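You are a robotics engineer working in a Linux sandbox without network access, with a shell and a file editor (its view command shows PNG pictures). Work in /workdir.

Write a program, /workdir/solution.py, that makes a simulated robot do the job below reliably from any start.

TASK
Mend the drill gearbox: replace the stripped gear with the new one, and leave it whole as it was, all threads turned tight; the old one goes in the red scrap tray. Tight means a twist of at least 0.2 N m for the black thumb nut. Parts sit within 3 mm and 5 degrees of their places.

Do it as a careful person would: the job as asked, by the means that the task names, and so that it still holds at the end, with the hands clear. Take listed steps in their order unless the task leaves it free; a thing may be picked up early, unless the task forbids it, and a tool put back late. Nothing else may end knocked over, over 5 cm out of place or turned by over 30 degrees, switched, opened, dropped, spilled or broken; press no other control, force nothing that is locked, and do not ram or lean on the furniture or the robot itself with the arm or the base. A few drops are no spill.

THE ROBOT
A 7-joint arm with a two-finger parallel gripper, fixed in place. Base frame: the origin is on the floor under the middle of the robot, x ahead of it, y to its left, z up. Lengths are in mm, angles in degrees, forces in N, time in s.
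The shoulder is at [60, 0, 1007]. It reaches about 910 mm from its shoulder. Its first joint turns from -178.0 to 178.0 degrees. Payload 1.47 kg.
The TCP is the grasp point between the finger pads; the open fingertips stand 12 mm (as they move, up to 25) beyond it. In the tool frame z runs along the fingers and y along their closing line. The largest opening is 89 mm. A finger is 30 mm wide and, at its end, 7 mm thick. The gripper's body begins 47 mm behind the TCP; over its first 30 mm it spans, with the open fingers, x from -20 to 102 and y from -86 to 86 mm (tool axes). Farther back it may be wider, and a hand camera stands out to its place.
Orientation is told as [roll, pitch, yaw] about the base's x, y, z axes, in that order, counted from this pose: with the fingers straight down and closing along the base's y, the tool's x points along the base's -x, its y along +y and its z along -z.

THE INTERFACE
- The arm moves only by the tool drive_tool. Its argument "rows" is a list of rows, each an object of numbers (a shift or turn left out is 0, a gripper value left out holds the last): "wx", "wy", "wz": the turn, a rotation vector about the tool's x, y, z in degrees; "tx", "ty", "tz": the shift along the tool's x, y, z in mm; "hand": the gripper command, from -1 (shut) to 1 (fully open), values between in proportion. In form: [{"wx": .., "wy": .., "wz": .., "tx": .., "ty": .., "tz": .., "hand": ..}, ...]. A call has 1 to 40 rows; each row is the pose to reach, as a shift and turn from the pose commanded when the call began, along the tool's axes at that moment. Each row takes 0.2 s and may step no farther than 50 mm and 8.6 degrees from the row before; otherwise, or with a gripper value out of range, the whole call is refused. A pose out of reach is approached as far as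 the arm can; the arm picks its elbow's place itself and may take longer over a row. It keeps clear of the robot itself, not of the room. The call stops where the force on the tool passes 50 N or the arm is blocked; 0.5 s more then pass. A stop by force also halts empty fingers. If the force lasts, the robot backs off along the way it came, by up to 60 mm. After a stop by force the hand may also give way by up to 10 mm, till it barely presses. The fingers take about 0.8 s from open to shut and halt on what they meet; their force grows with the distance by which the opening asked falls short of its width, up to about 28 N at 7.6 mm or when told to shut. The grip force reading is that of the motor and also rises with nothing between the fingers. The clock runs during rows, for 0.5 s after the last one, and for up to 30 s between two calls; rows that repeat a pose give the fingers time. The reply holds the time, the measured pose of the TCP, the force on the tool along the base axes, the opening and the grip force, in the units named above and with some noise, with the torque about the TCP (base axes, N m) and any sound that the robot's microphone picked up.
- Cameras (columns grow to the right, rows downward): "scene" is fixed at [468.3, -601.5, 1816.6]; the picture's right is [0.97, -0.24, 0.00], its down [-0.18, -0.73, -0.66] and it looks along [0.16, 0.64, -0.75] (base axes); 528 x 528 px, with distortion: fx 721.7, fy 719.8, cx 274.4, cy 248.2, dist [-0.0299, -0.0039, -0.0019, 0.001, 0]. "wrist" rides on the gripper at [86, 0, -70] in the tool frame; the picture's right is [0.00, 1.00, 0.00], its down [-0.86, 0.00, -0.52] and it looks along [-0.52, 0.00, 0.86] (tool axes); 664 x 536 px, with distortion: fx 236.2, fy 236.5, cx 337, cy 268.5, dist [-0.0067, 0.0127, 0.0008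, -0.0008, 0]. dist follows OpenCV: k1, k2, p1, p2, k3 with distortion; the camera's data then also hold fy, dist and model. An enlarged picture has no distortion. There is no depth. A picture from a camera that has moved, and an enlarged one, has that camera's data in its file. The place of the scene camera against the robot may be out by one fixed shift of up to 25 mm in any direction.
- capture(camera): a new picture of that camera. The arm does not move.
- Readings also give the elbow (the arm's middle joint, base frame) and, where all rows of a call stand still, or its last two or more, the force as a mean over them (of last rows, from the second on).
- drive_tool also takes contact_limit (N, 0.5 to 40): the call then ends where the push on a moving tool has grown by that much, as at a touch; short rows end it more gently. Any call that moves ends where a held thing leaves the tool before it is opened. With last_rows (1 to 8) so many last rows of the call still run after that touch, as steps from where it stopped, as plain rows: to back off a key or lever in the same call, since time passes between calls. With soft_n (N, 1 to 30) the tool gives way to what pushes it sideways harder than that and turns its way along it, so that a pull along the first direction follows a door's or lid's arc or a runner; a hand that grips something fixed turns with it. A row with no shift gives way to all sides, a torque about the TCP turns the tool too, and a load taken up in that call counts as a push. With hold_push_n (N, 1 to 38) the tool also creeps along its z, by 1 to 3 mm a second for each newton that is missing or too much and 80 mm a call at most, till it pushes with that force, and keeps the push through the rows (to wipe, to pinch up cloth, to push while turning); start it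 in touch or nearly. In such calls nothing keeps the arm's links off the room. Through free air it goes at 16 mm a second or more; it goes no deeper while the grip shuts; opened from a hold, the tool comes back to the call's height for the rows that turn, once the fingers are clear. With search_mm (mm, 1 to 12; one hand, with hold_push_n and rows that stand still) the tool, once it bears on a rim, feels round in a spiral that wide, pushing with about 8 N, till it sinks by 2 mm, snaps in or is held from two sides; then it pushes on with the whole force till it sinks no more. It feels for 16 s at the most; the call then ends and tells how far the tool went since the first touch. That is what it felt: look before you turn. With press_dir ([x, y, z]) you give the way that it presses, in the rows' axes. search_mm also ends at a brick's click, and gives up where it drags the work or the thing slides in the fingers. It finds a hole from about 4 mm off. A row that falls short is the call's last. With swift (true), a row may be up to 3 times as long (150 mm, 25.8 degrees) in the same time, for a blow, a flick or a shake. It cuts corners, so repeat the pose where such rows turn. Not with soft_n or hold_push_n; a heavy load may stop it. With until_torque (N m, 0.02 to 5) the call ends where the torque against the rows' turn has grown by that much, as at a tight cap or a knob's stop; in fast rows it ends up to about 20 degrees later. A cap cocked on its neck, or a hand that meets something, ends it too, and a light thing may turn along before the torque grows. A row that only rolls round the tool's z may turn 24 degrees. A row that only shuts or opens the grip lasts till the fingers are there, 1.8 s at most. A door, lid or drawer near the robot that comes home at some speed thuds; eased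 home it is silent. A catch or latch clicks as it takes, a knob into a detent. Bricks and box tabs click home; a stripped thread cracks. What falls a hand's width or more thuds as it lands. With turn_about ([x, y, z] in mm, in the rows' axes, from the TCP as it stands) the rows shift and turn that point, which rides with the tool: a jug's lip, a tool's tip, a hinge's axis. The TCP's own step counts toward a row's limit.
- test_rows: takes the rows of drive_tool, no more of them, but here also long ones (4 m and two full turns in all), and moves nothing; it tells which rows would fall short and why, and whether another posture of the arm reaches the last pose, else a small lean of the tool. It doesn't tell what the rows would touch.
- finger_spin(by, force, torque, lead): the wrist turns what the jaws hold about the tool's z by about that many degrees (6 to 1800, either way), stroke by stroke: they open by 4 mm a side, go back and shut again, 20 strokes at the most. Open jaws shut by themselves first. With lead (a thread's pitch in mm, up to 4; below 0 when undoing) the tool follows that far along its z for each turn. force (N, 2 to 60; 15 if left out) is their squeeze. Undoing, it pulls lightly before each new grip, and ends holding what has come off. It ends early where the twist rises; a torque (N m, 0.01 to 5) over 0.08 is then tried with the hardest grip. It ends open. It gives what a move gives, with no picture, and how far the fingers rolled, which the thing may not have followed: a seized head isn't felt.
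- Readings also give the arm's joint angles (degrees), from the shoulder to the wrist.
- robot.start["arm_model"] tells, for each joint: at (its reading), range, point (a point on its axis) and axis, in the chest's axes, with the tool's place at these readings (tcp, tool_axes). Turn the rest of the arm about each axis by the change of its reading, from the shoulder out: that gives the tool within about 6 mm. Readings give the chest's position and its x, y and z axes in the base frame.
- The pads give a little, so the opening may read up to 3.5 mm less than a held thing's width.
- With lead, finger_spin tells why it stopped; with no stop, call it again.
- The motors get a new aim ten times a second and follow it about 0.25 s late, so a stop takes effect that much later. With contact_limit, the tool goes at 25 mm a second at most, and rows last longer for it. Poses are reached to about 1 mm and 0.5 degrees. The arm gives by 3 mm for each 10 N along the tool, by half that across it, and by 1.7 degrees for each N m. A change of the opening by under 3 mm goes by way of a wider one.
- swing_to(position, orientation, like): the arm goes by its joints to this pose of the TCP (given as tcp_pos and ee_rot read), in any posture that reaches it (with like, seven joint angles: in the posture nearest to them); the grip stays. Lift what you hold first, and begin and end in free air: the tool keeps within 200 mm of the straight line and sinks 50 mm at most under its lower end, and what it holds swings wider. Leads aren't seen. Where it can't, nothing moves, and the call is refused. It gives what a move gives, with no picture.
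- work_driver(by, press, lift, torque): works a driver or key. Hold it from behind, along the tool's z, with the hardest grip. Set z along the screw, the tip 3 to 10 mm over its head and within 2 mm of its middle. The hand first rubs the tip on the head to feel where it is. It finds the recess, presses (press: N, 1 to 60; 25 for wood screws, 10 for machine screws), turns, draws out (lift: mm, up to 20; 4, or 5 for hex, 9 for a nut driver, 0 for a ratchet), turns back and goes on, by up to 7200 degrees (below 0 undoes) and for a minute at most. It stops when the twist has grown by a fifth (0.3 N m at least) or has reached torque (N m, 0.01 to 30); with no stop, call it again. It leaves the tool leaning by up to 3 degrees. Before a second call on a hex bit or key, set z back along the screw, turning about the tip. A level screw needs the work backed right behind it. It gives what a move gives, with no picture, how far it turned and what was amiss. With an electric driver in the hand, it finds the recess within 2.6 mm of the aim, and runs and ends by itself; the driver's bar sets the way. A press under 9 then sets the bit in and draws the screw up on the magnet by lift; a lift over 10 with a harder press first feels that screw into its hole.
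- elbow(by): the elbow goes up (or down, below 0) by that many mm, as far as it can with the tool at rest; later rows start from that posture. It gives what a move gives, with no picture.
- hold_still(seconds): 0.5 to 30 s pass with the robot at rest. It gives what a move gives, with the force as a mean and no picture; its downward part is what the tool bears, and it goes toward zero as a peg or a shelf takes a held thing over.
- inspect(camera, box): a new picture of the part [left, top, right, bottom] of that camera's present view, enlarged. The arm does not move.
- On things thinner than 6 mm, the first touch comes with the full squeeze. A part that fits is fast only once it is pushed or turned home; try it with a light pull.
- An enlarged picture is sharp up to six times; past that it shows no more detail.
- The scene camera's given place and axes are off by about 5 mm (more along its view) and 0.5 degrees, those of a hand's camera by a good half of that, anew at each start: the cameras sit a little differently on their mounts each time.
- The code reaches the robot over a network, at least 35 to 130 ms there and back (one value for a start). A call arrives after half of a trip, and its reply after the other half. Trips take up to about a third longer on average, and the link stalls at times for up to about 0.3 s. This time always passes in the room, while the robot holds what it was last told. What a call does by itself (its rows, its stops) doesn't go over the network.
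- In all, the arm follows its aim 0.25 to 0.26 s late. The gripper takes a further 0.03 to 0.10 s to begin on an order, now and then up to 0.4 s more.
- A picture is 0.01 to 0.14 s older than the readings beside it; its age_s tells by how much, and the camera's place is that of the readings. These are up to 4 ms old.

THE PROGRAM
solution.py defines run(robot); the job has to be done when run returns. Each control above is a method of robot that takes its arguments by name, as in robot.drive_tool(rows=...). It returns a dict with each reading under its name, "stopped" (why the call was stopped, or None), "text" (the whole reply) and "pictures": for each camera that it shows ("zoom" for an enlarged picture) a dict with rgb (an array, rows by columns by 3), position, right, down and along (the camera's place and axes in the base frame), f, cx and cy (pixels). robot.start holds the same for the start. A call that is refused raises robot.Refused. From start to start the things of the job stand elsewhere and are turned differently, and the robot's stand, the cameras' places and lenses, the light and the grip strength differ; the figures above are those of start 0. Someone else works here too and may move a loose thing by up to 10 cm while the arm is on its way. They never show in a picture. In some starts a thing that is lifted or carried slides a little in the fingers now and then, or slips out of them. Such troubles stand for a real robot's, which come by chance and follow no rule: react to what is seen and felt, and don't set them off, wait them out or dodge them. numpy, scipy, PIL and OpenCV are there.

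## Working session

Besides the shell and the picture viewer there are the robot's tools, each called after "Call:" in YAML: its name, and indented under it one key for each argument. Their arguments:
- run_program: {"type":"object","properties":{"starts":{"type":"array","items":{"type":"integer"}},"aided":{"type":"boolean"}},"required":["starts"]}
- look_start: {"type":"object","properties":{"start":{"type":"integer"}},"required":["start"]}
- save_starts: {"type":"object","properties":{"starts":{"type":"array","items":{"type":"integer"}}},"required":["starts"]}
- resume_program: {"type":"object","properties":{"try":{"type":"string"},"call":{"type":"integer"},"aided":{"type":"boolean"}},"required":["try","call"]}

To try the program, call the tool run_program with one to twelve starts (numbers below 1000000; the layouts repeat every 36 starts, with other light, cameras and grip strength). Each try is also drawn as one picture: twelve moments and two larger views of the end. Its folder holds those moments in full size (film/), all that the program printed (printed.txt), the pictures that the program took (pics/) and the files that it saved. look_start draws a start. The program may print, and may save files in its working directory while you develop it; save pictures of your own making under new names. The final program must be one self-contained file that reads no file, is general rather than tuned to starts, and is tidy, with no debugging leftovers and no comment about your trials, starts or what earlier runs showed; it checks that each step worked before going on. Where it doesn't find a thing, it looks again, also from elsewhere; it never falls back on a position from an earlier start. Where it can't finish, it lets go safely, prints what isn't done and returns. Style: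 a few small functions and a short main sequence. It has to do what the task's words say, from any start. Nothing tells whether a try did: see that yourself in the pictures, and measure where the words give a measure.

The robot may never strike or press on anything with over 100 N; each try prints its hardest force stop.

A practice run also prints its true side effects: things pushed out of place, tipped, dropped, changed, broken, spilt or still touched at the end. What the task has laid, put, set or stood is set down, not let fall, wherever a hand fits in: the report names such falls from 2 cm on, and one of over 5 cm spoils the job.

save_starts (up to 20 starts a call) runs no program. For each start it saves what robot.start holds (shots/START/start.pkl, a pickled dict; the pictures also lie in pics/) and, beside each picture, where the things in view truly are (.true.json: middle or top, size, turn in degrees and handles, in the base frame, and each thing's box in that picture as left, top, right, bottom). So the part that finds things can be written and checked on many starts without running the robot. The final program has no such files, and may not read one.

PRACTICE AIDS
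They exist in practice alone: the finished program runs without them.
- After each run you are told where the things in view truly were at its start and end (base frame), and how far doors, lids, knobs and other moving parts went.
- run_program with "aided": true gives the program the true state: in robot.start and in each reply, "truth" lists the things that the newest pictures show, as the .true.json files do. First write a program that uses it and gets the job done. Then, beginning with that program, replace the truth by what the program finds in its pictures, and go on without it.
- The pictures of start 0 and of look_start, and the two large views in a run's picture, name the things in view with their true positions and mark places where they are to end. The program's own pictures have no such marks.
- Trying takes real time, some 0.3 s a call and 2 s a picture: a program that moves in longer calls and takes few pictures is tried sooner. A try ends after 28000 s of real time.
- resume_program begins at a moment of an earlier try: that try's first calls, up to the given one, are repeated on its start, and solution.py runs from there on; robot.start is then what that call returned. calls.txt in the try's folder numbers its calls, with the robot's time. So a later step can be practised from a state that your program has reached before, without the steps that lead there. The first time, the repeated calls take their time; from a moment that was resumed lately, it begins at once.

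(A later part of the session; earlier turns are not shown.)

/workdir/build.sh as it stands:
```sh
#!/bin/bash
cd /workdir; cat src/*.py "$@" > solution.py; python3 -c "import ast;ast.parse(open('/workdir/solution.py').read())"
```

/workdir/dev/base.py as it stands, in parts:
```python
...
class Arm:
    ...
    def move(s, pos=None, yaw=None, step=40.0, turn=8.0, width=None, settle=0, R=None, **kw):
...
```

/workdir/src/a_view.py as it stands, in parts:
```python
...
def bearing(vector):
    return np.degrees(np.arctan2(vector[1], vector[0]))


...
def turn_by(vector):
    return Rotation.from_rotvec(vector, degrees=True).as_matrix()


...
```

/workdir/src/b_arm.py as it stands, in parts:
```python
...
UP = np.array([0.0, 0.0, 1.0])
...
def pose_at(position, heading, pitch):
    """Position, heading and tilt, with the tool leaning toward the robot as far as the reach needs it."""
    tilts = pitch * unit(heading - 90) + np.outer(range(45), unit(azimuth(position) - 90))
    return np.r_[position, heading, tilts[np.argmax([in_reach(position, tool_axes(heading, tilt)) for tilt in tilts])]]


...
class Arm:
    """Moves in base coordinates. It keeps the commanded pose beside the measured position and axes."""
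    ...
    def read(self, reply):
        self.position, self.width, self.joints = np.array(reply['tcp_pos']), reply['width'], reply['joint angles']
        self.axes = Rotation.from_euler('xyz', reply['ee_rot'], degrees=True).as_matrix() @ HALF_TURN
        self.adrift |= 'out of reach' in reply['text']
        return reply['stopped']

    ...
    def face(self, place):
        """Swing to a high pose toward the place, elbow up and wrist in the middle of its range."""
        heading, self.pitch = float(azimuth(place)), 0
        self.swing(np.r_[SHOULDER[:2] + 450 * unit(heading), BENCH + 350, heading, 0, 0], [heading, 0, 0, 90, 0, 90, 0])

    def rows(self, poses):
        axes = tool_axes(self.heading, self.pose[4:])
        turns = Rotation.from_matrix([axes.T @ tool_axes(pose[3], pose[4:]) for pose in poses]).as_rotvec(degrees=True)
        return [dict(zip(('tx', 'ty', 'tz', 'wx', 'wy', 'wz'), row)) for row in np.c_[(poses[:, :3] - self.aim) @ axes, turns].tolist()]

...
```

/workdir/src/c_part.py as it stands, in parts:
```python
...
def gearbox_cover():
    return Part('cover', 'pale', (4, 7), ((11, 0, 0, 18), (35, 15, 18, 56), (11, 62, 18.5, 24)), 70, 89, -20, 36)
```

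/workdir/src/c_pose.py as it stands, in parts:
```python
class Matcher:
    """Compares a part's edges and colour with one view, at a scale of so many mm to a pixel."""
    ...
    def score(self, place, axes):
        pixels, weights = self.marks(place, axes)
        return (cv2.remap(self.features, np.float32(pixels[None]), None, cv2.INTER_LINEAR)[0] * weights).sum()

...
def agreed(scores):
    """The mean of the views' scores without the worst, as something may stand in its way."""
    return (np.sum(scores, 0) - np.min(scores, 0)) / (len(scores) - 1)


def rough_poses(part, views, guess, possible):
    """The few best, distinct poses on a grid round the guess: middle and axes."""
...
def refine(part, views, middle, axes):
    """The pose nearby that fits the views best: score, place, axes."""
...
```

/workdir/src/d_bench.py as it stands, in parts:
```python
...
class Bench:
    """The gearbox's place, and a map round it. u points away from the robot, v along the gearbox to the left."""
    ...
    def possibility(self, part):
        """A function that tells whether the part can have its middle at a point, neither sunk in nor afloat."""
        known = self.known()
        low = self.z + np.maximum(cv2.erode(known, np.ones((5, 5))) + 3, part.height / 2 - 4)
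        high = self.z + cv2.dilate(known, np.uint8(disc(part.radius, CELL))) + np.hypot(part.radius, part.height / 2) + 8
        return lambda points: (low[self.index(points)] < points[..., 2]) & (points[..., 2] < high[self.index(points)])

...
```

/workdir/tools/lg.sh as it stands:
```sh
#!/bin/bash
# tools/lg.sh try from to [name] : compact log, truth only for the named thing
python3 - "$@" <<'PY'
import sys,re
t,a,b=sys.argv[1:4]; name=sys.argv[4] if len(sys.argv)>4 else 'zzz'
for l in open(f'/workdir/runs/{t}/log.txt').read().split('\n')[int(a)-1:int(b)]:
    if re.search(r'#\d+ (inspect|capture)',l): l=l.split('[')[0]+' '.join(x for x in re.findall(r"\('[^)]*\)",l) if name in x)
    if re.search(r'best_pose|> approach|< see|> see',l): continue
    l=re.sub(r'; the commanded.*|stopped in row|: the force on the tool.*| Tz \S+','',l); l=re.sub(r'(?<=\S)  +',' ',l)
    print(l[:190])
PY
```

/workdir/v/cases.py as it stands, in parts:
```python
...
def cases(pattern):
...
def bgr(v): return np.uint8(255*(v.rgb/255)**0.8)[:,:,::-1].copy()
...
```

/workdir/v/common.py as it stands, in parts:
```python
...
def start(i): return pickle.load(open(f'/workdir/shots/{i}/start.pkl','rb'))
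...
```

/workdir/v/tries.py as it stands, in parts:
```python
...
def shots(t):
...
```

View /workdir/view/m.png

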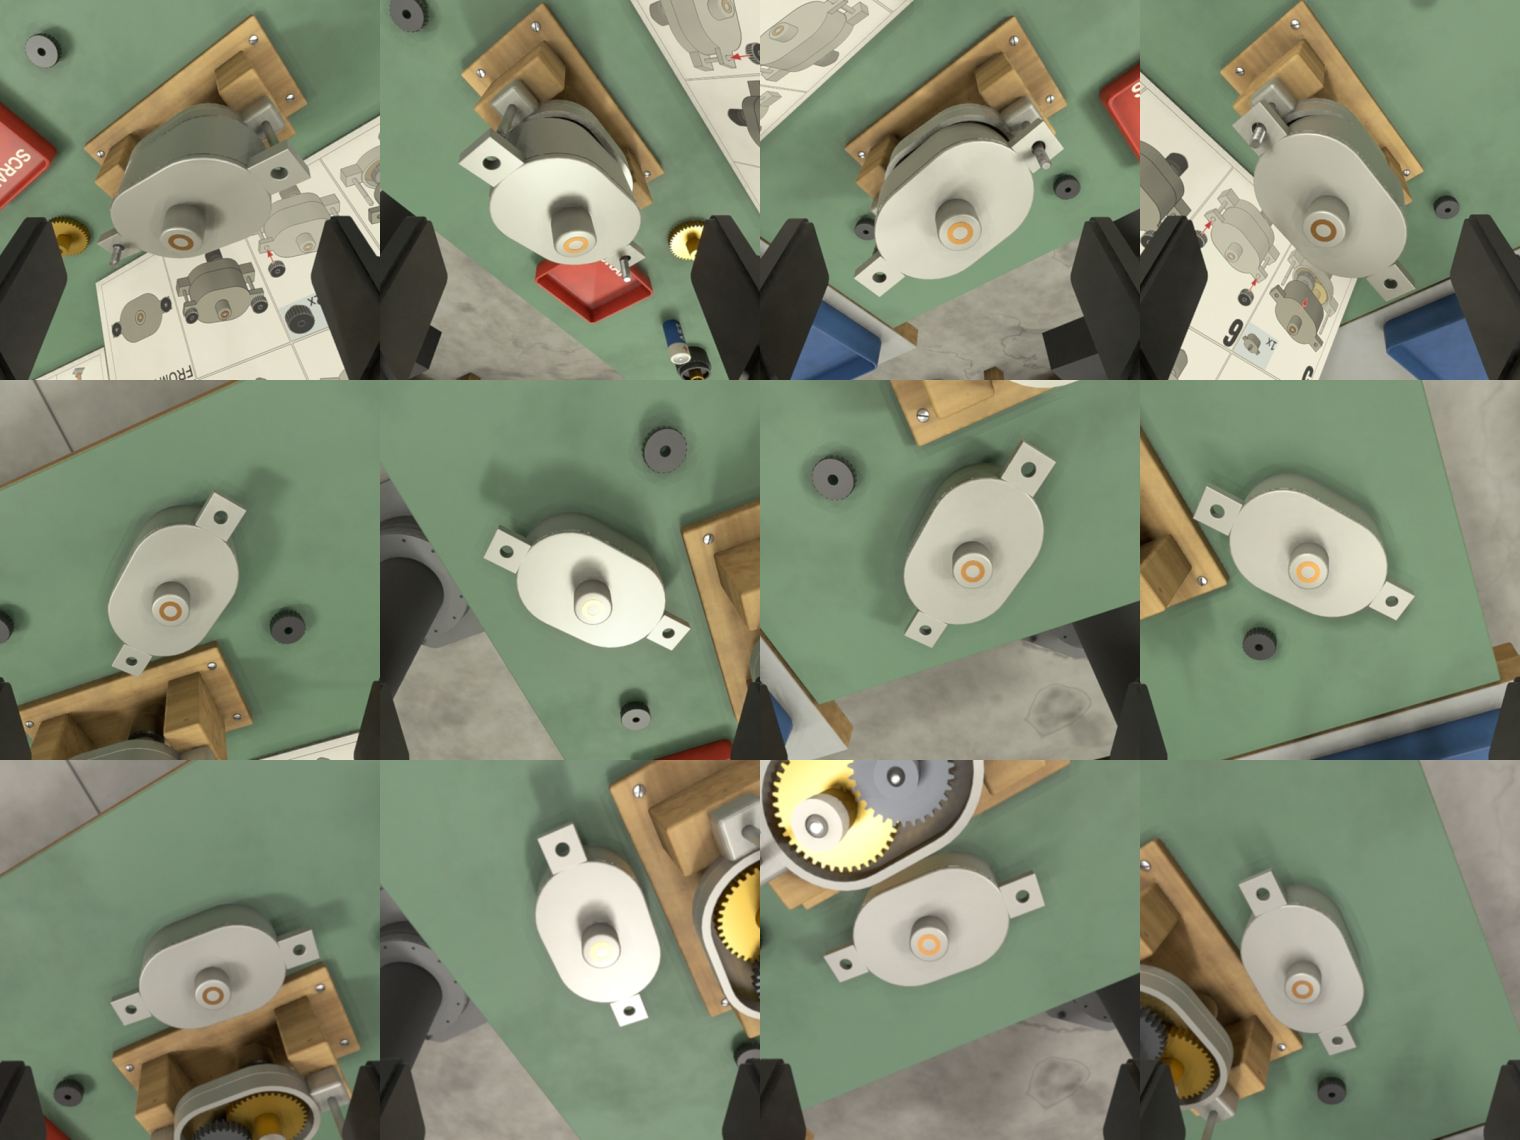

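```bash
cd /workdir && cat > v/cov2.py <<'E'
exec(open('/workdir/v/cases.py').read())
import time
for t,ks,g,c,yaw in (('031_start4',(157,160,163,166),(494.8,184.9,768),(502,168,768),-52),('031_start7',(415,418,421,424),(531.6,-251.9,768),(550,-265,768),-141)):
    S,n=shots(t); b=Bench(np.array(n[6:8]),n[8]-90,n[9]); part=gearbox_cover(); views=[S[k][0] for k in ks]; g=np.array(g,float)
    poss=b.possibility(part); A=turn_by([0,0,yaw]); P=np.array(c)+UP*28
    for step in (73/13,73/24):
        print('true',[round(float(Matcher(part,v,g,step).score(P,A)),2) for v in views])
    print(refine(part,views,np.array(c,float),A))
    t0=time.time(); R=rough_poses(part,views,g,poss); print(time.time()-t0)
    ms=[Matcher(part,v,g,73/13) for v in views]
    for m,a in R:
        r=refine(part,views,m,a)
        print(m,np.degrees(np.arccos(a[2,2])).round(),bearing(a[:,0]).round(),agreed([x.score(m+a[:,2]*28,a) for x in ms]).round(2),'->',round(r[0],2),r[1]-r[2][:,2]*28,np.degrees(np.arccos(r[2][2,2])).round())
E
python3 v/cov2.py
```

```text
true [0.27, 0.2, 0.35, 0.32]
true [0.31, 0.3, 0.4, 0.39]
(np.float64(0.3709745480883793), array([502.35, 168.67, 795.32]), array([[ 0.61,  0.79,  0.03],
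       [-0.79,  0.61,  0.01],
       [-0.01, -0.03,  1.  ]]))
52.019864082336426
[505.7  165.83 768.  ] 156.0 125.0 0.29 -> 0.31 [507.13 166.92 764.1 ] 166.0
[502.98 163.1  768.  ] 180.0 132.0 0.28 -> 0.29 [507.98 168.19 758.17] 167.0
[500.25 163.1  768.  ] 156.0 -55.0 0.31 -> 0.29 [496.33 164.76 757.66] 155.0
[500.25 168.55 768.  ] 156.0 -56.0 0.28 -> 0.28 [496.42 168.57 757.51] 158.0
[505.7 163.1 768. ] 156.0 -52.0 0.26 -> 0.28 [500.31 164.45 761.67] 160.0
[508.43 163.1  768.  ] 156.0 124.0 0.27 -> 0.34 [508.36 166.33 757.03] 158.0
true [0.21, 0.29, 0.29, 0.35]
true [0.31, 0.36, 0.42, 0.37]
(np.float64(0.39193851538074664), array([ 548.81, -265.56,  795.72]), array([[-0.77,  0.64, -0.03],
       [-0.64, -0.77,  0.  ],
       [-0.02,  0.02,  1.  ]]))
50.903193950653076
[ 547.95 -265.52  773.45] 156.0 -137.0 0.32 -> 0.32 [ 546.93 -264.65  762.61] 153.0
[ 553.4  -268.25  768.  ] 156.0 43.0 0.34 -> 0.29 [ 551.86 -266.26  772.51] 159.0
[ 545.23 -268.25  768.  ] 156.0 -137.0 0.28 -> 0.32 [ 546.9  -266.41  760.57] 162.0
[ 547.95 -265.52  768.  ] nan 36.0 0.31 -> 0.32 [ 546.   -266.83  757.3 ] 160.0
[ 550.68 -268.25  768.  ] 156.0 39.0 0.27 -> 0.26 [ 547.92 -268.68  766.47] 163.0
[ 553.4  -260.07  768.  ] 156.0 -146.0 0.26 -> 0.28 [ 549.9  -258.69  758.29] 153.0/workdir/v/cov2.py:13: RuntimeWarning: invalid value encountered in arccos
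  print(m,np.degrees(np.arccos(a[2,2])).round(),bearing(a[:,0]).round(),agreed([x.score(m+a[:,2]*28,a) for x in ms]).round(2),'->',round(r[0],2),r[1]-r[2][:,2]*28,np.degrees(np.arccos(r[2][2,2])).round())
```

```bash
cd /workdir && grep -n -E "DROP|#[0-9]+ capture" data/031_start9/log.txt | sed -n 6,12p | cut -c1-500; grep -n -E "DROP|#[0-9]+ capture|left the tool|= likely" data/031_start10/log.txt | sed -n 4,24p | sed -e "s/('black[^)]*)//g" | cut -c1-330
```

```text
208:          #155 capture [('new gear', [627.0, 153.0, 754.0], 71.0, 0), ('double gear', [416.0, 178.0, 759.0], 179.0, 0), ('nylon bush', [594.0, 432.0, 746.0], -121.0, 0), ('gearbox cove', [451.0, 333.0, 768.0], -46.0, 0), ('black thumb ', [522.0, 430.0, 747.0], 85.0, 0), ('black thumb ', [439.0, 238.0, 747.0], -156.0, 0), ('stripped gea', [503.0, 126.0, 758.0], -166.0, 0)]
210:          #158 capture [('new gear', [627.0, 153.0, 754.0], 71.0, 0), ('double gear', [416.0, 178.0, 759.0], 179.0, 0), ('nylon bush', [594.0, 432.0, 746.0], -121.0, 0), ('gearbox cove', [451.0, 333.0, 768.0], -46.0, 0), ('black thumb ', [522.0, 430.0, 747.0], 85.0, 0), ('black thumb ', [439.0, 238.0, 747.0], -156.0, 0), ('stripped gea', [503.0, 126.0, 758.0], -166.0, 0)]
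212:          #161 capture [('new gear', [627.0, 153.0, 754.0], 71.0, 0), ('double gear', [416.0, 178.0, 759.0], 179.0, 0), ('nylon bush', [594.0, 432.0, 746.0], -121.0, 0), ('gearbox cove', [451.0, 333.0, 768.0], -46.0, 0), ('black thumb ', [522.0, 430.0, 747.0], 85.0, 0), ('black thumb ', [439.0, 238.0, 747.0], -156.0, 0), ('stripped gea', [503.0, 126.0, 758.0], -166.0, 0)]
333:      DROP bush [564.7, 295.0, 913.7] 0.0
342:          #239 capture [('new gear', [565.0, 296.0, 832.0], -139.0, 0), ('double gear', [565.0, 262.0, 837.0], -87.0, 0), ('nylon bush', [820.0, 411.0, 749.0], 154.0, 90), ('gearbox cove', [451.0, 333.0, 768.0], -46.0, 0), ('black thumb ', [522.0, 430.0, 747.0], 85.0, 0), ('black thumb ', [439.0, 238.0, 747.0], -156.0, 0), ('stripped gea', [503.0, 126.0, 758.0], -166.0, 0)]
344:          #242 capture [('new gear', [565.0, 296.0, 832.0], -139.0, 0), ('double gear', [565.0, 262.0, 837.0], -87.0, 0), ('nylon bush', [820.0, 411.0, 749.0], 154.0, 90), ('gearbox cove', [451.0, 333.0, 768.0], -46.0, 0), ('black thumb ', [522.0, 430.0, 747.0], 85.0, 0), ('black thumb ', [439.0, 238.0, 747.0], -156.0, 0), ('stripped gea', [503.0, 126.0, 758.0], -166.0, 0)]
346:          #245 capture [('new gear', [565.0, 296.0, 832.0], -139.0, 0), ('double gear', [565.0, 262.0, 837.0], -87.0, 0), ('nylon bush', [820.0, 411.0, 749.0], 154.0, 90), ('gearbox cove', [451.0, 333.0, 768.0], -46.0, 0), ('black thumb ', [522.0, 430.0, 747.0], 85.0, 0), ('black thumb ', [439.0, 238.0, 747.0], -156.0, 0), ('stripped gea', [503.0, 126.0, 758.0], -166.0, 0)]
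15:  #19 capture [('new gear', [644.0, -193.0, 754.0], -59.0, 0), ('gearbox cove', [565.0, -320.0, 858.0], -90.0, 0), , ]
150:        DROP bush [565.0, -303.4, 949.6] 0.1
219:      DROP stripped gear [497.5, -436.7, 949.1] 0.3
234:          #167 capture [('new gear', [644.0, -193.0, 754.0], -59.0, 0), ('double gear', [451.0, -194.0, 759.0], -77.0, 0), ('nylon bush', [571.0, -146.0, 746.0], -19.0, 0), ('gearbox cove', [441.0, -288.0, 768.0], -44.0, 0), , , ('stripped gea', [508.0, -384.0, 754.0], 64.0, 180)]
236:          #170 capture [('new gear', [644.0, -193.0, 754.0], -59.0, 0), ('double gear', [451.0, -194.0, 759.0], -77.0, 0), ('nylon bush', [571.0, -146.0, 746.0], -19.0, 0), ('gearbox cove', [441.0, -288.0, 768.0], -44.0, 0), , , ('stripped gea', [508.0, -384.0, 754.0], 64.0, 180)]
238:          #173 capture [('new gear', [644.0, -193.0, 754.0], -59.0, 0), ('double gear', [451.0, -194.0, 759.0], -77.0, 0), ('nylon bush', [571.0, -146.0, 746.0], -19.0, 0), ('gearbox cove', [441.0, -288.0, 768.0], -44.0, 0), , , ('stripped gea', [508.0, -384.0, 754.0], 64.0, 180)]
239:        = likely (., stripped gear) -> ([ 490.41 -388.67  754.08], [ 565.28 -319.53  850.08], [ 565.19 -269.53  850.08], [ 565.37 -369.53  850.08])
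272:          #201 capture [('new gear', [644.0, -193.0, 754.0], -59.0, 0), ('double gear', [451.0, -194.0, 759.0], -77.0, 0), ('nylon bush', [571.0, -146.0, 746.0], -19.0, 0), ('gearbox cove', [441.0, -288.0, 768.0], -44.0, 0), , , ('stripped gea', [596.0, -176.0, 756.0], -154.0, 131)]
274:          #204 capture [('new gear', [644.0, -193.0, 754.0], -59.0, 0), ('double gear', [451.0, -194.0, 759.0], -77.0, 0), ('nylon bush', [571.0, -146.0, 746.0], -19.0, 0), ('gearbox cove', [441.0, -288.0, 768.0], -44.0, 0), , , ('stripped gea', [596.0, -176.0, 756.0], -154.0, 131)]
276:          #207 capture [('new gear', [644.0, -193.0, 754.0], -59.0, 0), ('double gear', [451.0, -194.0, 759.0], -77.0, 0), ('nylon bush', [571.0, -146.0, 746.0], -19.0, 0), ('gearbox cove', [441.0, -288.0, 768.0], -44.0, 0), , , ('stripped gea', [596.0, -176.0, 756.0], -154.0, 131)]
277:        = likely (., stripped gear) -> ([ 586.   -166.49  754.08], [ 565.28 -319.53  850.08], [ 565.19 -269.53  850.08], [ 565.37 -369.53  850.08])
321:          #239 capture [('new gear', [644.0, -193.0, 754.0], -59.0, 0), ('double gear', [451.0, -194.0, 759.0], -77.0, 0), ('nylon bush', [713.0, -130.0, 746.0], -113.0, 0), ('gearbox cove', [441.0, -288.0, 768.0], -44.0, 0), , , ('stripped gea', [511.0, -53.0, 765.0], -35.0, 90)]
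323:          #242 capture [('new gear', [644.0, -193.0, 754.0], -59.0, 0), ('double gear', [451.0, -194.0, 759.0], -77.0, 0), ('nylon bush', [713.0, -130.0, 746.0], -113.0, 0), ('gearbox cove', [441.0, -288.0, 768.0], -44.0, 0), , , ('stripped gea', [511.0, -53.0, 765.0], -35.0, 90)]
325:          #245 capture [('new gear', [644.0, -193.0, 754.0], -59.0, 0), ('double gear', [451.0, -194.0, 759.0], -77.0, 0), ('nylon bush', [713.0, -130.0, 746.0], -113.0, 0), ('gearbox cove', [441.0, -288.0, 768.0], -44.0, 0), , ]
326:        = likely (., stripped gear) -> ([ 565.28 -319.53  850.08], [ 565.19 -269.53  850.08], [ 565.37 -369.53  850.08])
369:          #293 capture [('new gear', [644.0, -193.0, 754.0], -59.0, 0), ('double gear', [451.0, -194.0, 759.0], -77.0, 0), ('nylon bush', [713.0, -130.0, 746.0], -113.0, 0), ('gearbox cove', [441.0, -288.0, 768.0], -44.0, 0), , , ('stripped gea', [511.0, -53.0, 765.0], -35.0, 90)]
371:          #296 capture [('new gear', [644.0, -193.0, 754.0], -59.0, 0), ('double gear', [451.0, -194.0, 759.0], -77.0, 0), ('nylon bush', [713.0, -130.0, 746.0], -113.0, 0), ('gearbox cove', [441.0, -288.0, 768.0], -44.0, 0), , , ('stripped gea', [511.0, -53.0, 765.0], -35.0, 90)]
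373:          #299 capture [('new gear', [644.0, -193.0, 754.0], -59.0, 0), ('double gear', [451.0, -194.0, 759.0], -77.0, 0), ('nylon bush', [713.0, -130.0, 746.0], -113.0, 0), ('gearbox cove', [441.0, -288.0, 768.0], -44.0, 0), , ]
374:        = likely (., stripped gear) -> ([ 565.28 -319.53  850.08], [ 565.19 -269.53  850.08], [ 565.37 -369.53  850.08])
417:          #347 capture [('new gear', [644.0, -193.0, 754.0], -59.0, 0), ('double gear', [451.0, -194.0, 759.0], -77.0, 0), ('nylon bush', [713.0, -130.0, 746.0], -113.0, 0), ('gearbox cove', [441.0, -288.0, 768.0], -44.0, 0), , , ('stripped gea', [511.0, -53.0, 765.0], -35.0, 90)]
419:          #350 capture [('new gear', [644.0, -193.0, 754.0], -59.0, 0), ('double gear', [451.0, -194.0, 759.0], -77.0, 0), ('nylon bush', [713.0, -130.0, 746.0], -113.0, 0), ('gearbox cove', [441.0, -288.0, 768.0], -44.0, 0), , , ('stripped gea', [511.0, -53.0, 765.0], -35.0, 90)]
```

```bash
cd /workdir && cat > v/w.py <<'E'
exec(open('/workdir/v/cases.py').read())
ims=[]
for a in sys.argv[1:]:
    t,ks=a.split(':'); S,n=shots(t)
    for k in ks.split(','): ims.append(bgr(S[int(k)][0]))
cols=min(len(ims),3); ims+=[ims[0]*0]*(-len(ims)%cols)
cv2.imwrite('/workdir/view/m.png',np.vstack([np.hstack([cv2.resize(i,(500,404),interpolation=cv2.INTER_AREA) for i in ims[r:r+cols]]) for r in range(0,len(ims),cols)]))
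E
python3 v/w.py 031_start9:239,242,245 031_start10:239,242,245; tools/lg.sh 031_start10 290 314 stripped | cut -c1-170
```

```text
        > grip (., stripped gear, [ 587.05 -169.29 778.37], 50) 
          #222 drive 6 t 428.1 p [586.7, -168.3, 805.3] r [-0.1, -15.1, 124.0] F [0.8, 0.0, -0.7] w 65.8 q [37, 46] 
          #223 drive 6 {'contact_limit': 6} t 430.0 p [587.3, -169.8, 778.6] r [-0.1, -15.1, 123.9] F [-0.1, -0.1, 0.3] w 65.8 q [37, 47] 
          #224 drive 1 t 431.7 p [587.3, -169.7, 778.6] r [-0.1, -15.1, 124.0] F [0.1, -0.8, 0.5] w 51.0 q [37, 47] 
        < grip True
        #225 drive 11 {'contact_limit': 20} t 434.6 p [586.7, -169.4, 828.6] r [-0.1, -15.1, 123.9] F [-0.6, 0.1, -1.6] w 51.0 q [38, 46] 
        #226 drive 7 t 436.7 p [586.3, -169.5, 1000.6] r [-0.1, -15.1, 123.9] F [0.6, -0.3, -2.1] w 51.0 q [41, 45] 
        > park (., stripped gear) 
          > lower (., stripped gear, [ 522.94 -133.61 765. ], 12.69, 60, 12) 
            #227 drive 17 t 442.2 p [522.9, -133.7, 1000.1] r [-0.1, 60.0, -167.4] F [-0.3, 0.0, -1.5] w 51.0 q [36, -113] 
            #228 drive 8 t 446.6 p [522.5, -133.4, 836.7] r [113.7, 78.6, -65.1] F [0.8, -1.1, 1.7] w 28.2 q [-131, -102] 8: the arm was blocked (forearm on something out
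            #229 drive 17 {'contact_limit': 4} t 450.6 p [523.5, -133.7, 764.6] r [3.5, 63.8, -165.7] F [-0.1, 0.5, -0.1] w 0.0 q [-122, -86] 17
          ! lower Dropped()
        ! park Dropped()
      ! relay Dropped()
    ! fetch Dropped()
    #230 drive 8 t 452.9 p [525.3, -133.8, 949.8] r [-1.0, 59.3, -168.7] F [0.1, 0.7, 0.2] w 0.0 q [-80, -61] 
    #231 drive 19 t 457.3 p [567.2, -304.5, 947.8] r [0.8, -0.4, 90.1] F [-0.2, -0.2, 0.5] w 0.0 q [-138, 72] 
    #232 swing 0 {'position': [565.0601808433347, -303.78777745344706, 950.0827357524523], 'orientation': [0.0, 0.0, 90.10561735553901]} t 458.2 p [564.8, -303.6, 949.9] 
    #233 drive 1 t 459.4 p [564.9, -303.7, 950.1] r [0.1, 0.1, 90.2] F [-0.7, 0.4, -0.5] w 29.8 q [-135, 73] 
    > seated (., stripped gear) 
        #235 inspect ('stripped gea', [511.0, -53.0, 765.0], -35.0, 90)
        = rings (., [ 565.06 -303.79 846.08], (4.25, 9), 4) -> ([ 564.85 -301.89 846.08], 0.17)
```

View /workdir/view/m.png

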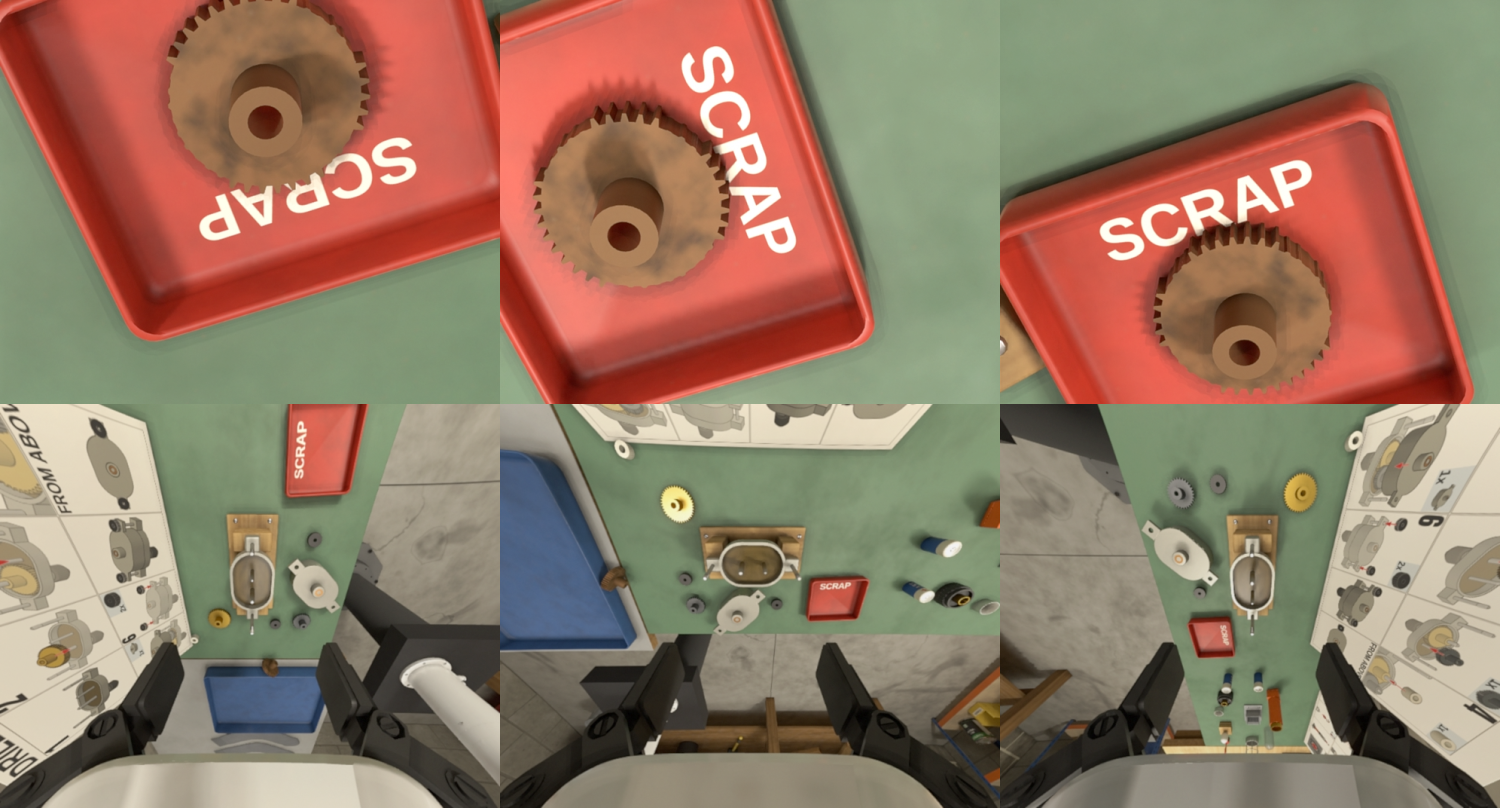

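```bash
cd /workdir && f=data/031_start11/log.txt; grep -n -E "> fit |> close_gearbox|#392 " $f; n=$(grep -n "#392 " $f | cut -d: -f1); tools/lg.sh 031_start11 $((n-12)) $((n+92)) zzz | grep -v -E "inspect|capture|drive (1[0-9]) t .* w 8[89]" | sed -e 's/ r \[/ [/' | cut -c1-160
```

```text
278:  > fit (., new gear) 
388:  > fit (., double gear) 
430:  > fit (., bush) 
542:          #392 drive 7  t 696.5 p [481.5, 215.7, 783.3] r [39.0, 78.6, -95.2] F [0.0, 0.0, 0.0] Tz 0.03 w 34.8 q [-28, -175] stopped in row 7: the force on the tool passed its limit at 50 N (the readi
598:> close_gearbox (.) 
599:  > fit (., cover) 
645:  > fit (., thumb nut, tighten) 
        #386 swing 0 {'position': [488.407621945533, 228.65269594829977, 949.7134696694803], 'orientation': [0.0, 0.0, -151.90995743837482]} t 687.1 p [488.0, 2
        #387 drive 1 t 688.5 p [487.9, 228.6, 950.0] [0.0, 0.1, -152.1] F [-0.3, -0.5, -0.2] w 29.7 q [22, 2] 
          = rings (., [488.41 228.65 752.71], (4.30, 9.60), 12) -> ([489.11 228.61 752.71], 0.99)
      < pick False
      > relay (., bush) 
        #390 drive 13 t 693.3 p [480.6, 216.7, 949.9] [0.0, 59.9, -127.8] F [-1.3, 0.1, 0.3] w 29.7 q [1, -130] 
        #391 drive 1 t 694.3 p [480.6, 216.7, 949.9] [0.0, 59.8, -127.8] F [-0.2, -0.4, -0.2] w 34.8 q [1, -130] 
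        > grip (., bush, [480.01 216.86 766.34], 19.00) 
          #392 drive 7 t 696.5 p [481.5, 215.7, 783.3] [39.0, 78.6, -95.2] F [0.0, 0.0, 0.0] w 34.8 q [-28, -175] 7
          #393 drive 5 {'contact_limit': 6} t 698.1 p [479.6, 216.7, 767.3] [0.0, 60.6, -127.6] F [0.4, 0.0, 0.2] w 34.8 q [-31, -160] 
          #394 drive 1 t 699.2 p [480.1, 217.2, 767.7] [0.0, 60.6, -127.5] F [0.4, -0.4, 0.5] w 19.0 q [-31, -160] 
        < grip True
        #395 drive 11 {'contact_limit': 20} t 702.0 p [479.4, 217.2, 817.5] [129.1, 77.0, -9.1] F [0.0, 0.2, 0.0] w 19.0 q [-27, -176] 
        #396 drive 9 t 704.4 p [478.5, 214.3, 1001.9] [0.0, 60.6, -127.9] F [-0.7, -0.8, -0.2] w 19.0 q [-44, -122] 
        > park (., bush) 
          > lower (., bush, [655.01 32.18 768.05], 9.50, 60, 12) 
            #397 drive 11 t 709.5 p [654.8, 31.7, 998.5] [-0.1, 60.3, -170.4] F [-0.8, 0.1, 0.1] w 19.0 q [-52, -129] 
            #398 drive 5 t 711.8 p [655.3, 32.5, 827.9] [-0.6, 60.4, -170.8] F [-0.2, 0.2, 1.2] w 19.0 q [-52, -135] 
            #399 drive 15 {'contact_limit': 4} t 715.3 p [655.9, 34.0, 767.7] [-0.7, 60.7, -170.8] F [-0.4, -0.5, 0.2] w 19.0 q [-48, -136] 15
            #400 drive 1 t 716.2 p [655.9, 34.0, 767.7] [-0.7, 60.7, -170.8] F [0.2, -0.5, -1.1] w 32.9 q [-48, -136] 
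          < lower True
      > pick (., bush) 
        #401 drive 8 t 718.6 p [654.0, 32.8, 948.1] [-0.6, 60.7, -170.8] F [0.6, -0.3, 0.3] w 32.9 q [-60, -132] 
        #402 drive 14 t 722.1 p [669.5, 36.6, 949.6] [-0.1, 0.3, -116.8] F [-0.4, 0.4, 0.3] w 32.9 q [-51, -77] 
        #403 swing 0 {'position': [670.2472828572746, 36.49893734774867, 949.7134696694803], 'orientation': [0.0, 0.0, -116.57721247824907]} t 723.7 p [670.1, 3
        #404 drive 1 t 724.9 p [670.3, 36.1, 949.5] [-0.1, 0.1, -116.5] F [-0.4, -0.3, 0.2] w 30.0 q [-49, -76] 
          = rings (., [670.25 36.5 752.71], (4.30, 9.60), 12) -> ([669.89 36.21 752.71], 0.99)
        #407 drive 1 t 726.9 p [670.3, 36.1, 949.6] [-0.1, 0.1, -116.5] F [-0.2, -0.3, 0.2] w 30.0 q [-49, -76] 
        #408 drive 4 t 729.0 p [670.6, 37.7, 815.0] [-0.1, 0.1, -116.5] F [-0.3, 0.0, 0.6] w 30.0 q [-43, -80] 
          = rings (., [669.89 36.21 752.71], (4.30, 9.60), 4) -> ([669.66 36.44 752.71], 0.99)
        > grip (., bush, [669.66 36.44 766.21], 18.90) 
          #411 drive 2 t 731.2 p [669.2, 36.9, 780.8] [-0.2, 0.0, -116.5] F [-0.8, -0.2, -0.1] w 30.0 q [-41, -81] 
          #412 drive 3 {'contact_limit': 6} t 732.5 p [670.0, 37.7, 766.5] [-0.1, 0.0, -116.5] F [1.0, 0.1, -0.4] w 30.0 q [-40, -81] 
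          #413 drive 1 t 733.5 p [670.0, 37.7, 766.6] [-0.1, 0.1, -116.5] F [0.4, 0.5, 0.1] w 18.8 q [-40, -81] 
        < grip True
      < pick True
    > insert (., bush, 90.07, 0) 
      #414 drive 8 t 736.4 p [669.5, 36.7, 949.4] [-0.2, 0.0, -116.5] F [-1.7, 0.8, 0.4] w 18.8 q [-48, -76] 
      #415 drive 6 t 738.3 p [564.5, 246.9, 949.4] [0.0, 0.0, -89.9] F [0.0, 0.3, -0.5] w 18.8 q [-44, -76] 
      #416 drive 4 t 739.7 p [565.0, 247.0, 900.9] [0.1, 0.0, -89.9] F [0.6, -0.1, 1.3] w 18.8 q [-42, -77] 
        = rings (., [564.85 245.8 887.22], (4.30, 9.60), 8) -> ([564.68 245.56 887.22], 0.84)
      #419 drive 1 t 741.5 p [565.7, 248.2, 901.2] [0.1, 0.0, -89.9] F [0.3, -0.2, 1.0] w 18.8 q [-42, -77] 
      #420 drive 9 {'contact_limit': 8} t 744.2 p [565.2, 247.2, 872.6] [0.0, 0.0, -89.9] F [-0.5, 0.5, 0.8] w 18.8 q [-40, -78] 9
    < insert True
    #421 drive 1 t 745.2 p [565.2, 247.2, 872.5] [0.0, 0.0, -89.9] F [0.5, -0.4, 0.0] w 30.2 q [-40, -78] 
    > seated (., bush) 
      #422 drive 4 t 746.5 p [566.1, 246.6, 948.9] [0.1, 0.0, -89.9] F [0.4, -0.3, 0.5] w 30.2 q [-42, -75] 
        = rings (., [564.88 246.06 858.71], (4.30, 9.60), 4) -> ([565.29 245.7 858.71], 0.95)
    < seated True
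> close_gearbox (.) 
  > fit (., cover) 
    > fetch (., cover) 
      > pick (., cover) 
        #425 drive 6 t 749.6 p [451.4, 319.5, 950.5] [0.0, 0.0, -50.8] F [-0.2, 0.8, -0.1] w 30.2 q [-32, -94] 
        #426 drive 1 t 751.0 p [451.6, 319.5, 950.8] [0.1, 0.0, -50.8] F [0.2, -0.4, 0.5] w 88.7 q [-32, -94] 
          = rings (., [451.35 320.47 795.71], (4, 7), 12) -> ([450.01 308.64 795.71], 0.99)
        #429 drive 1 t 753.1 p [449.7, 307.8, 950.8] [0.1, 0.0, -50.8] F [-1.1, 0.9, 0.3] w 88.7 q [-33, -94] 
        #430 drive 4 t 754.4 p [450.9, 308.5, 827.9] [0.0, 0.0, -50.8] F [0.3, 0.2, 0.4] w 88.7 q [-32, -101] 
          = rings (., [450.01 308.64 795.71], (4, 7), 4) -> ([450.22 308.62 795.71], 0.99)
        > grip (., cover, [450.22 308.62 775.71], 70) 
          #433 drive 1 t 756.3 p [450.5, 308.9, 825.8] [0.1, 0.0, -50.8] F [-0.5, -0.3, -0.4] w 88.7 q [-31, -101] 
          #434 drive 10 {'contact_limit': 6} t 758.9 p [450.8, 308.8, 775.3] [0.1, 0.0, -50.8] F [0.4, 0.2, -0.6] w 88.7 q [-29, -105] 
          #435 drive 1 t 760.5 p [450.7, 308.7, 775.4] [0.1, 0.0, -50.7] F [-1.0, -0.4, 2.4] w 74.9 q [-29, -106] 
        < grip True
      < pick True
    > insert (., cover, 90.07, 0) 
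      #436 drive 7 t 762.5 p [449.3, 308.3, 949.7] [0.0, 0.0, -50.8] F [0.7, -0.7, -2.5] w 74.3 q [-33, -94] 
      #437 drive 6 t 764.3 p [566.6, 230.6, 950.7] [-0.2, 0.0, -89.9] F [-0.7, 0.2, -3.4] w 74.3 q [-42, -76] 
      #438 drive 3 t 765.6 p [565.2, 229.9, 913.9] [-0.2, 0.0, -89.8] F [0.0, 0.7, -1.9] w 74.3 q [-43, -78] 
        = rings (., [565.47 230.34 934.61], (4, 7), 8) -> ([565.2 229.6 934.61], 0.95)
      #441 drive 1 t 767.5 p [565.3, 231.6, 913.3] [-0.2, 0.0, -89.8] F [0.3, -0.9, -2.5] w 74.3 q [-43, -78] 
      #442 drive 13 {'contact_limit': 8} t 769.9 p [566.0, 229.9, 885.1] [-0.2, 0.0, -89.8] F [-0.1, 0.2, -2.3] w 74.0 q [-41, -79] 10
      #443 drive 3 {'hold_push_n': 8, 'search_mm': 3} t 776.6 p [564.8, 228.9, 869.6] [-0.2, -5.0, -89.0] F [1.0, 0.7, -1.1] w 70.0 q [-41, -77] 3: it sank and 
      #444 drive 2 {'contact_limit': 8} t 777.8 p [565.4, 228.3, 868.2] [0.0, -1.9, -89.4] F [-2.3, -1.7, 1.5] w 70.0 q [-40, -78] 2
      #445 drive 3 {'hold_push_n': 8, 'search_mm': 3} t 791.8 p [565.2, 229.6, 865.8] [-0.9, -4.0, -89.9] F [-1.9, 0.1, 0.5] w 70.0 q [-38, -76] 3: it sank and 
```

```bash
cd /workdir && python3 - <<'E'
exec(open('/workdir/v/common.py').read())
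s=start(0); m=s['arm_model']
print(type(m)); 
for k,v in (m.items() if isinstance(m,dict) else enumerate(m)): print(k,v)
E
grep -h -A4 "> seated" runs/03[01]_start*/log.txt | grep "= rings" | python3 -c "
import sys,re,numpy as np
D={}
for l in sys.stdin:
    n=[float(x) for x in re.findall(r'-?\d+\.?\d*',l.split('rings')[1])]
    D.setdefault((n[3],n[4]),[]).append((round(np.hypot(n[6]-n[0],n[7]-n[1]),1),n[9]))
for k,v in D.items(): print(k,' '.join(f'{a}/{b}' for a,b in sorted(v)))"
```

```text
<class 'dict'>
at [70.5, -13.78, -37.32, 105.38, -8.35, 85.66, -145.41]
range [[-175.0, 175.0], [-116.0, 118.0], [-175.0, 175.0], [-3.0, 181.0], [-175.0, 175.0], [-95.0, 178.0], [-175.0, 175.0]]
point [[60.0, 0.0, 0.0], [60.0, 0.0, 0.0], [36.7, -65.8, 284.6], [80.2, -38.2, 294.5], [372.4, 149.9, 345.3], [372.4, 149.9, 345.3], [435.1, 193.1, 248.4]]
axis [[0.0, 0.0, 1.0], [-0.9427, 0.3338, 0.0], [-0.0795, -0.2245, 0.9712], [-0.5532, 0.8205, 0.1444], [0.8207, 0.5665, -0.075], [-0.5681, 0.823, -0.0004], [0.0008, 0.0001, -1.0]]
slides [False, False, False, False, False, False, False]
tcp [435.2, 193.1, 98.6]
tool_axes [[-1.0, -0.0004, -0.0008], [-0.0004, 1.0, 0.0001], [0.0008, 0.0001, -1.0]]
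(4.25, 9.0) 0.2/0.48 0.2/0.49 0.3/0.47 0.4/0.48 0.5/0.5 0.5/0.54 0.5/0.57 0.5/0.57 0.6/0.48 0.7/0.52 0.7/0.56 1.3/0.2 1.7/0.16 1.9/0.17
(3.25, 8.0) 0.2/0.72 0.3/0.65 0.3/0.67 0.3/0.67 0.3/0.71 0.3/0.71 0.3/0.72 0.3/0.72 0.4/0.72 0.4/0.74 0.5/0.71 0.6/0.68 0.6/0.71 0.6/0.71 0.7/0.74
(4.3, 9.6) 0.2/0.94 0.3/0.91 0.3/0.94 0.4/0.92 0.4/0.92 0.5/0.89 0.5/0.9 0.5/0.95 0.5/0.95 0.6/0.93 0.6/0.96 0.7/0.95
(4.0, 7.0) 0.4/0.97 0.5/0.79 0.6/0.9 0.7/0.97 0.8/0.91 0.8/0.94 0.8/0.94 0.9/0.95 1.2/0.96 5.9/0.15
(3.25, 12.5) 0.1/0.79 0.1/0.81 0.1/0.81 0.2/0.79 0.2/0.79 0.2/0.8 0.2/0.81 0.2/0.81 0.3/0.78 0.3/0.79 0.3/0.8 0.4/0.78 0.4/0.79 0.5/0.8 0.6/0.78 2.1/0.27 2.6/0.19 2.7/0.15 2.9/0.15 2.9/0.16 2.9/0.18 4.1/0.85
```

```bash
cd /workdir && cat > dev/t1.py <<'E'


def run(robot):
    arm = Arm(robot); arm.face(np.array([600.0, 0.0]))
    arm.move(np.array([550.0, 0, 1000]))
    first = True
    for pitch in (60, 45, -30):
        print('pitch', pitch)
        for r in (400, 470, 540, 610, 680, 750):
            line = ''
            for turn in (0, 10, 20, 30, 45, 60, 75, 90, 105, 120, 135):
                poses = np.array([pose_at(np.array([60.0 + r, 0, z]), turn, pitch) for z in (1000, 900, 830, 770)])
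                reply = robot.test_rows(rows=arm.rows(poses))
                if first or (pitch, r, turn) in ((60, 470, 30), (60, 400, 60), (60, 540, 120)): print({k: v for k, v in reply.items() if k != 'pictures'}); first = False
                line += ' ' + reply['text'].replace('\n', ' ')[:0] + str(len(reply['text']))
            print(r, line)
E
./build.sh dev/t1.py
```

```text
(no output)
```

Call:
run_program:
  starts: [0]
  aided: true

```text
start 0: the program ran to its end; ended at 24 s after 201 calls; force stops 0; side effects: none; picture: runs/032_start0/film.png
truly, at the start (base frame, mm): new gear middle [606.0, 314.0, 754.0], turned -102.0 degrees; gearbox cover middle [715.0, 180.0, 858.0], turned -90.0 degrees; black thumb nut middle [715.0, 241.0, 875.0], turned -90.0 degrees; black thumb nut middle [715.0, 119.0, 875.0], turned -90.0 degrees; scrap top [615.0, 0.0, 744.0], turned -87.0 degrees; red scrap tray middle [615.0, 0.0, 752.0], turned -87.0 degrees
truly, at the end (base frame, mm): new gear middle [606.0, 314.0, 754.0], turned -102.0 degrees; gearbox cover middle [715.0, 180.0, 858.0], turned -90.0 degrees; black thumb nut middle [715.0, 241.0, 875.0], turned -90.0 degrees; black thumb nut middle [715.0, 119.0, 875.0], turned -90.0 degrees; scrap top [615.0, 0.0, 744.0], turned -87.0 degrees; red scrap tray middle [615.0, 0.0, 752.0], turned -87.0 degrees; dry cell middle [640.0, -160.0, 765.0], turned -65.0 degrees; dry cell middle [730.0, -155.0, 765.0], turned -90.0 degrees; lamp head middle [625.0, -250.0, 758.0], turned 90.0 degrees; lamp handle middle [780.0, -240.0, 794.0], turned -78.0 degrees; reflector middle [595.0, -340.0, 748.0], turned 90.0 degrees; gearbox leaflet middle [943.0, 119.0, 873.0], turned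 -73.0 degrees
size': [420.0, 193.0, 265.0], 'yaw': -73.0, 'tilt': 0, 'foot_top_z': [740.0, 1005.0]}]}
470  21 21 21 21 21 21 21 21 21 21 21
{'stopped': None, 'text': 'every row is in reach', 'every row is in reach': '', 'truth': [{'name': 'new gear', 'centre': [606.0, 314.0, 754.0], 'size': [51.0, 51.0, 28.0], 'yaw': -102.0, 'tilt': 0, 'foot_top_z': [740.0, 768.0]}, {'name': 'gearbox cover', 'centre': [715.0, 180.0, 858.0], 'size': [144.0, 70.0, 56.0], 'yaw': -90.0, 'tilt': 0, 'foot_top_z': [830.0, 886.0]}, {'name': 'black thumb nut', 'centre': [715.0, 241.0, 875.0], 'size': [26.0, 26.0, 15.0], 'yaw': -90.0, 'tilt': 0, 'foot_top_z': [868.0, 883.0]}, {'name': 'black thumb nut', 'centre': [715.0, 119.0, 875.0], 'size': [26.0, 26.0, 15.0], 'yaw': -90.0, 'tilt': 0, 'foot_top_z': [868.0, 883.0]}, {'name': 'scrap', 'top': [615.0, 0.0, 744.0], 'size': [109.0, 94.0], 'yaw': -87.0}, {'name': 'red scrap tray', 'centre': [615.0, 0.0, 752.0], 'size': [115.0, 100.0, 25.0], 'yaw': -87.0, 'tilt': 0, 'foot_top_z': [740.0, 765.0]}, {'name': 'dry cell', 'centre': [640.0, -160.0, 765.0], 'size': [26.0, 26.0, 50.0], 'yaw': -65.0, 'tilt': 0, 'foot_top_z': [740.0, 790.0]}, {'name': 'dry cell', 'centre': [730.0, -155.0, 765.0], 'size': [26.0, 26.0, 50.0], 'yaw': -90.0, 'tilt': 0, 'foot_top_z': [740.0, 790.0]}, {'name': 'lamp head', 'centre': [625.0, -250.0, 758.0], 'size': [52.0, 52.0, 36.0], 'yaw': 90.0, 'tilt': 0, 'foot_top_z': [740.0, 776.0]}, {'name': 'lamp handle', 'centre': [780.0, -240.0, 794.0], 'size': [38.0, 38.0, 109.0], 'yaw': -78.0, 'tilt': 0, 'foot_top_z': [740.0, 849.0]}, {'name': 'reflector', 'centre': [595.0, -340.0, 748.0], 'size': [32.0, 32.0, 16.0], 'yaw': 90.0, 'tilt': 0, 'foot_top_z': [740.0, 756.0]}, {'name': 'gearbox leaflet', 'centre': [943.0, 119.0, 873.0], 'size': [420.0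, 193.0, 265.0], 'yaw': -73.0, 'tilt': 0, 'foot_top_z': [740.0, 1005.0]}]}
540  21 21 21 21 21 21 21 21 21 21 21
610  21 21 21 21 21 21 21 21 21 21 21
680  21 21 21 21 21 21 21 21 21 21 141
750  21 21 21 21 21 21 21 21 21 147 148
pitch 45
400  21 21 21 21 21 21 21 21 21 21 21
470  21 21 21 21 21 21 21 21 21 21 21
540  21 21 21 21 21 21 21 21 21 21 21
610  21 21 21 21 21 21 21 21 21 21 21
680  21 21 21 21 21 21 21 21 21 21 21
750  21 21 21 21 21 21 21 21 21 21 142
pitch -30
400  21 21 21 21 21 21 21 21 21 21 21
470  21 21 21 21 21 21 21 21 21 21 21
540  21 21 21 21 21 21 21 21 21 21 21
610  21 21 21 21 21 21 21 21 21 21 21
680  21 21 21 21 21 21 21 21 21 21 21
750  142 142 142 21 21 21 21 21 21 21 21
```

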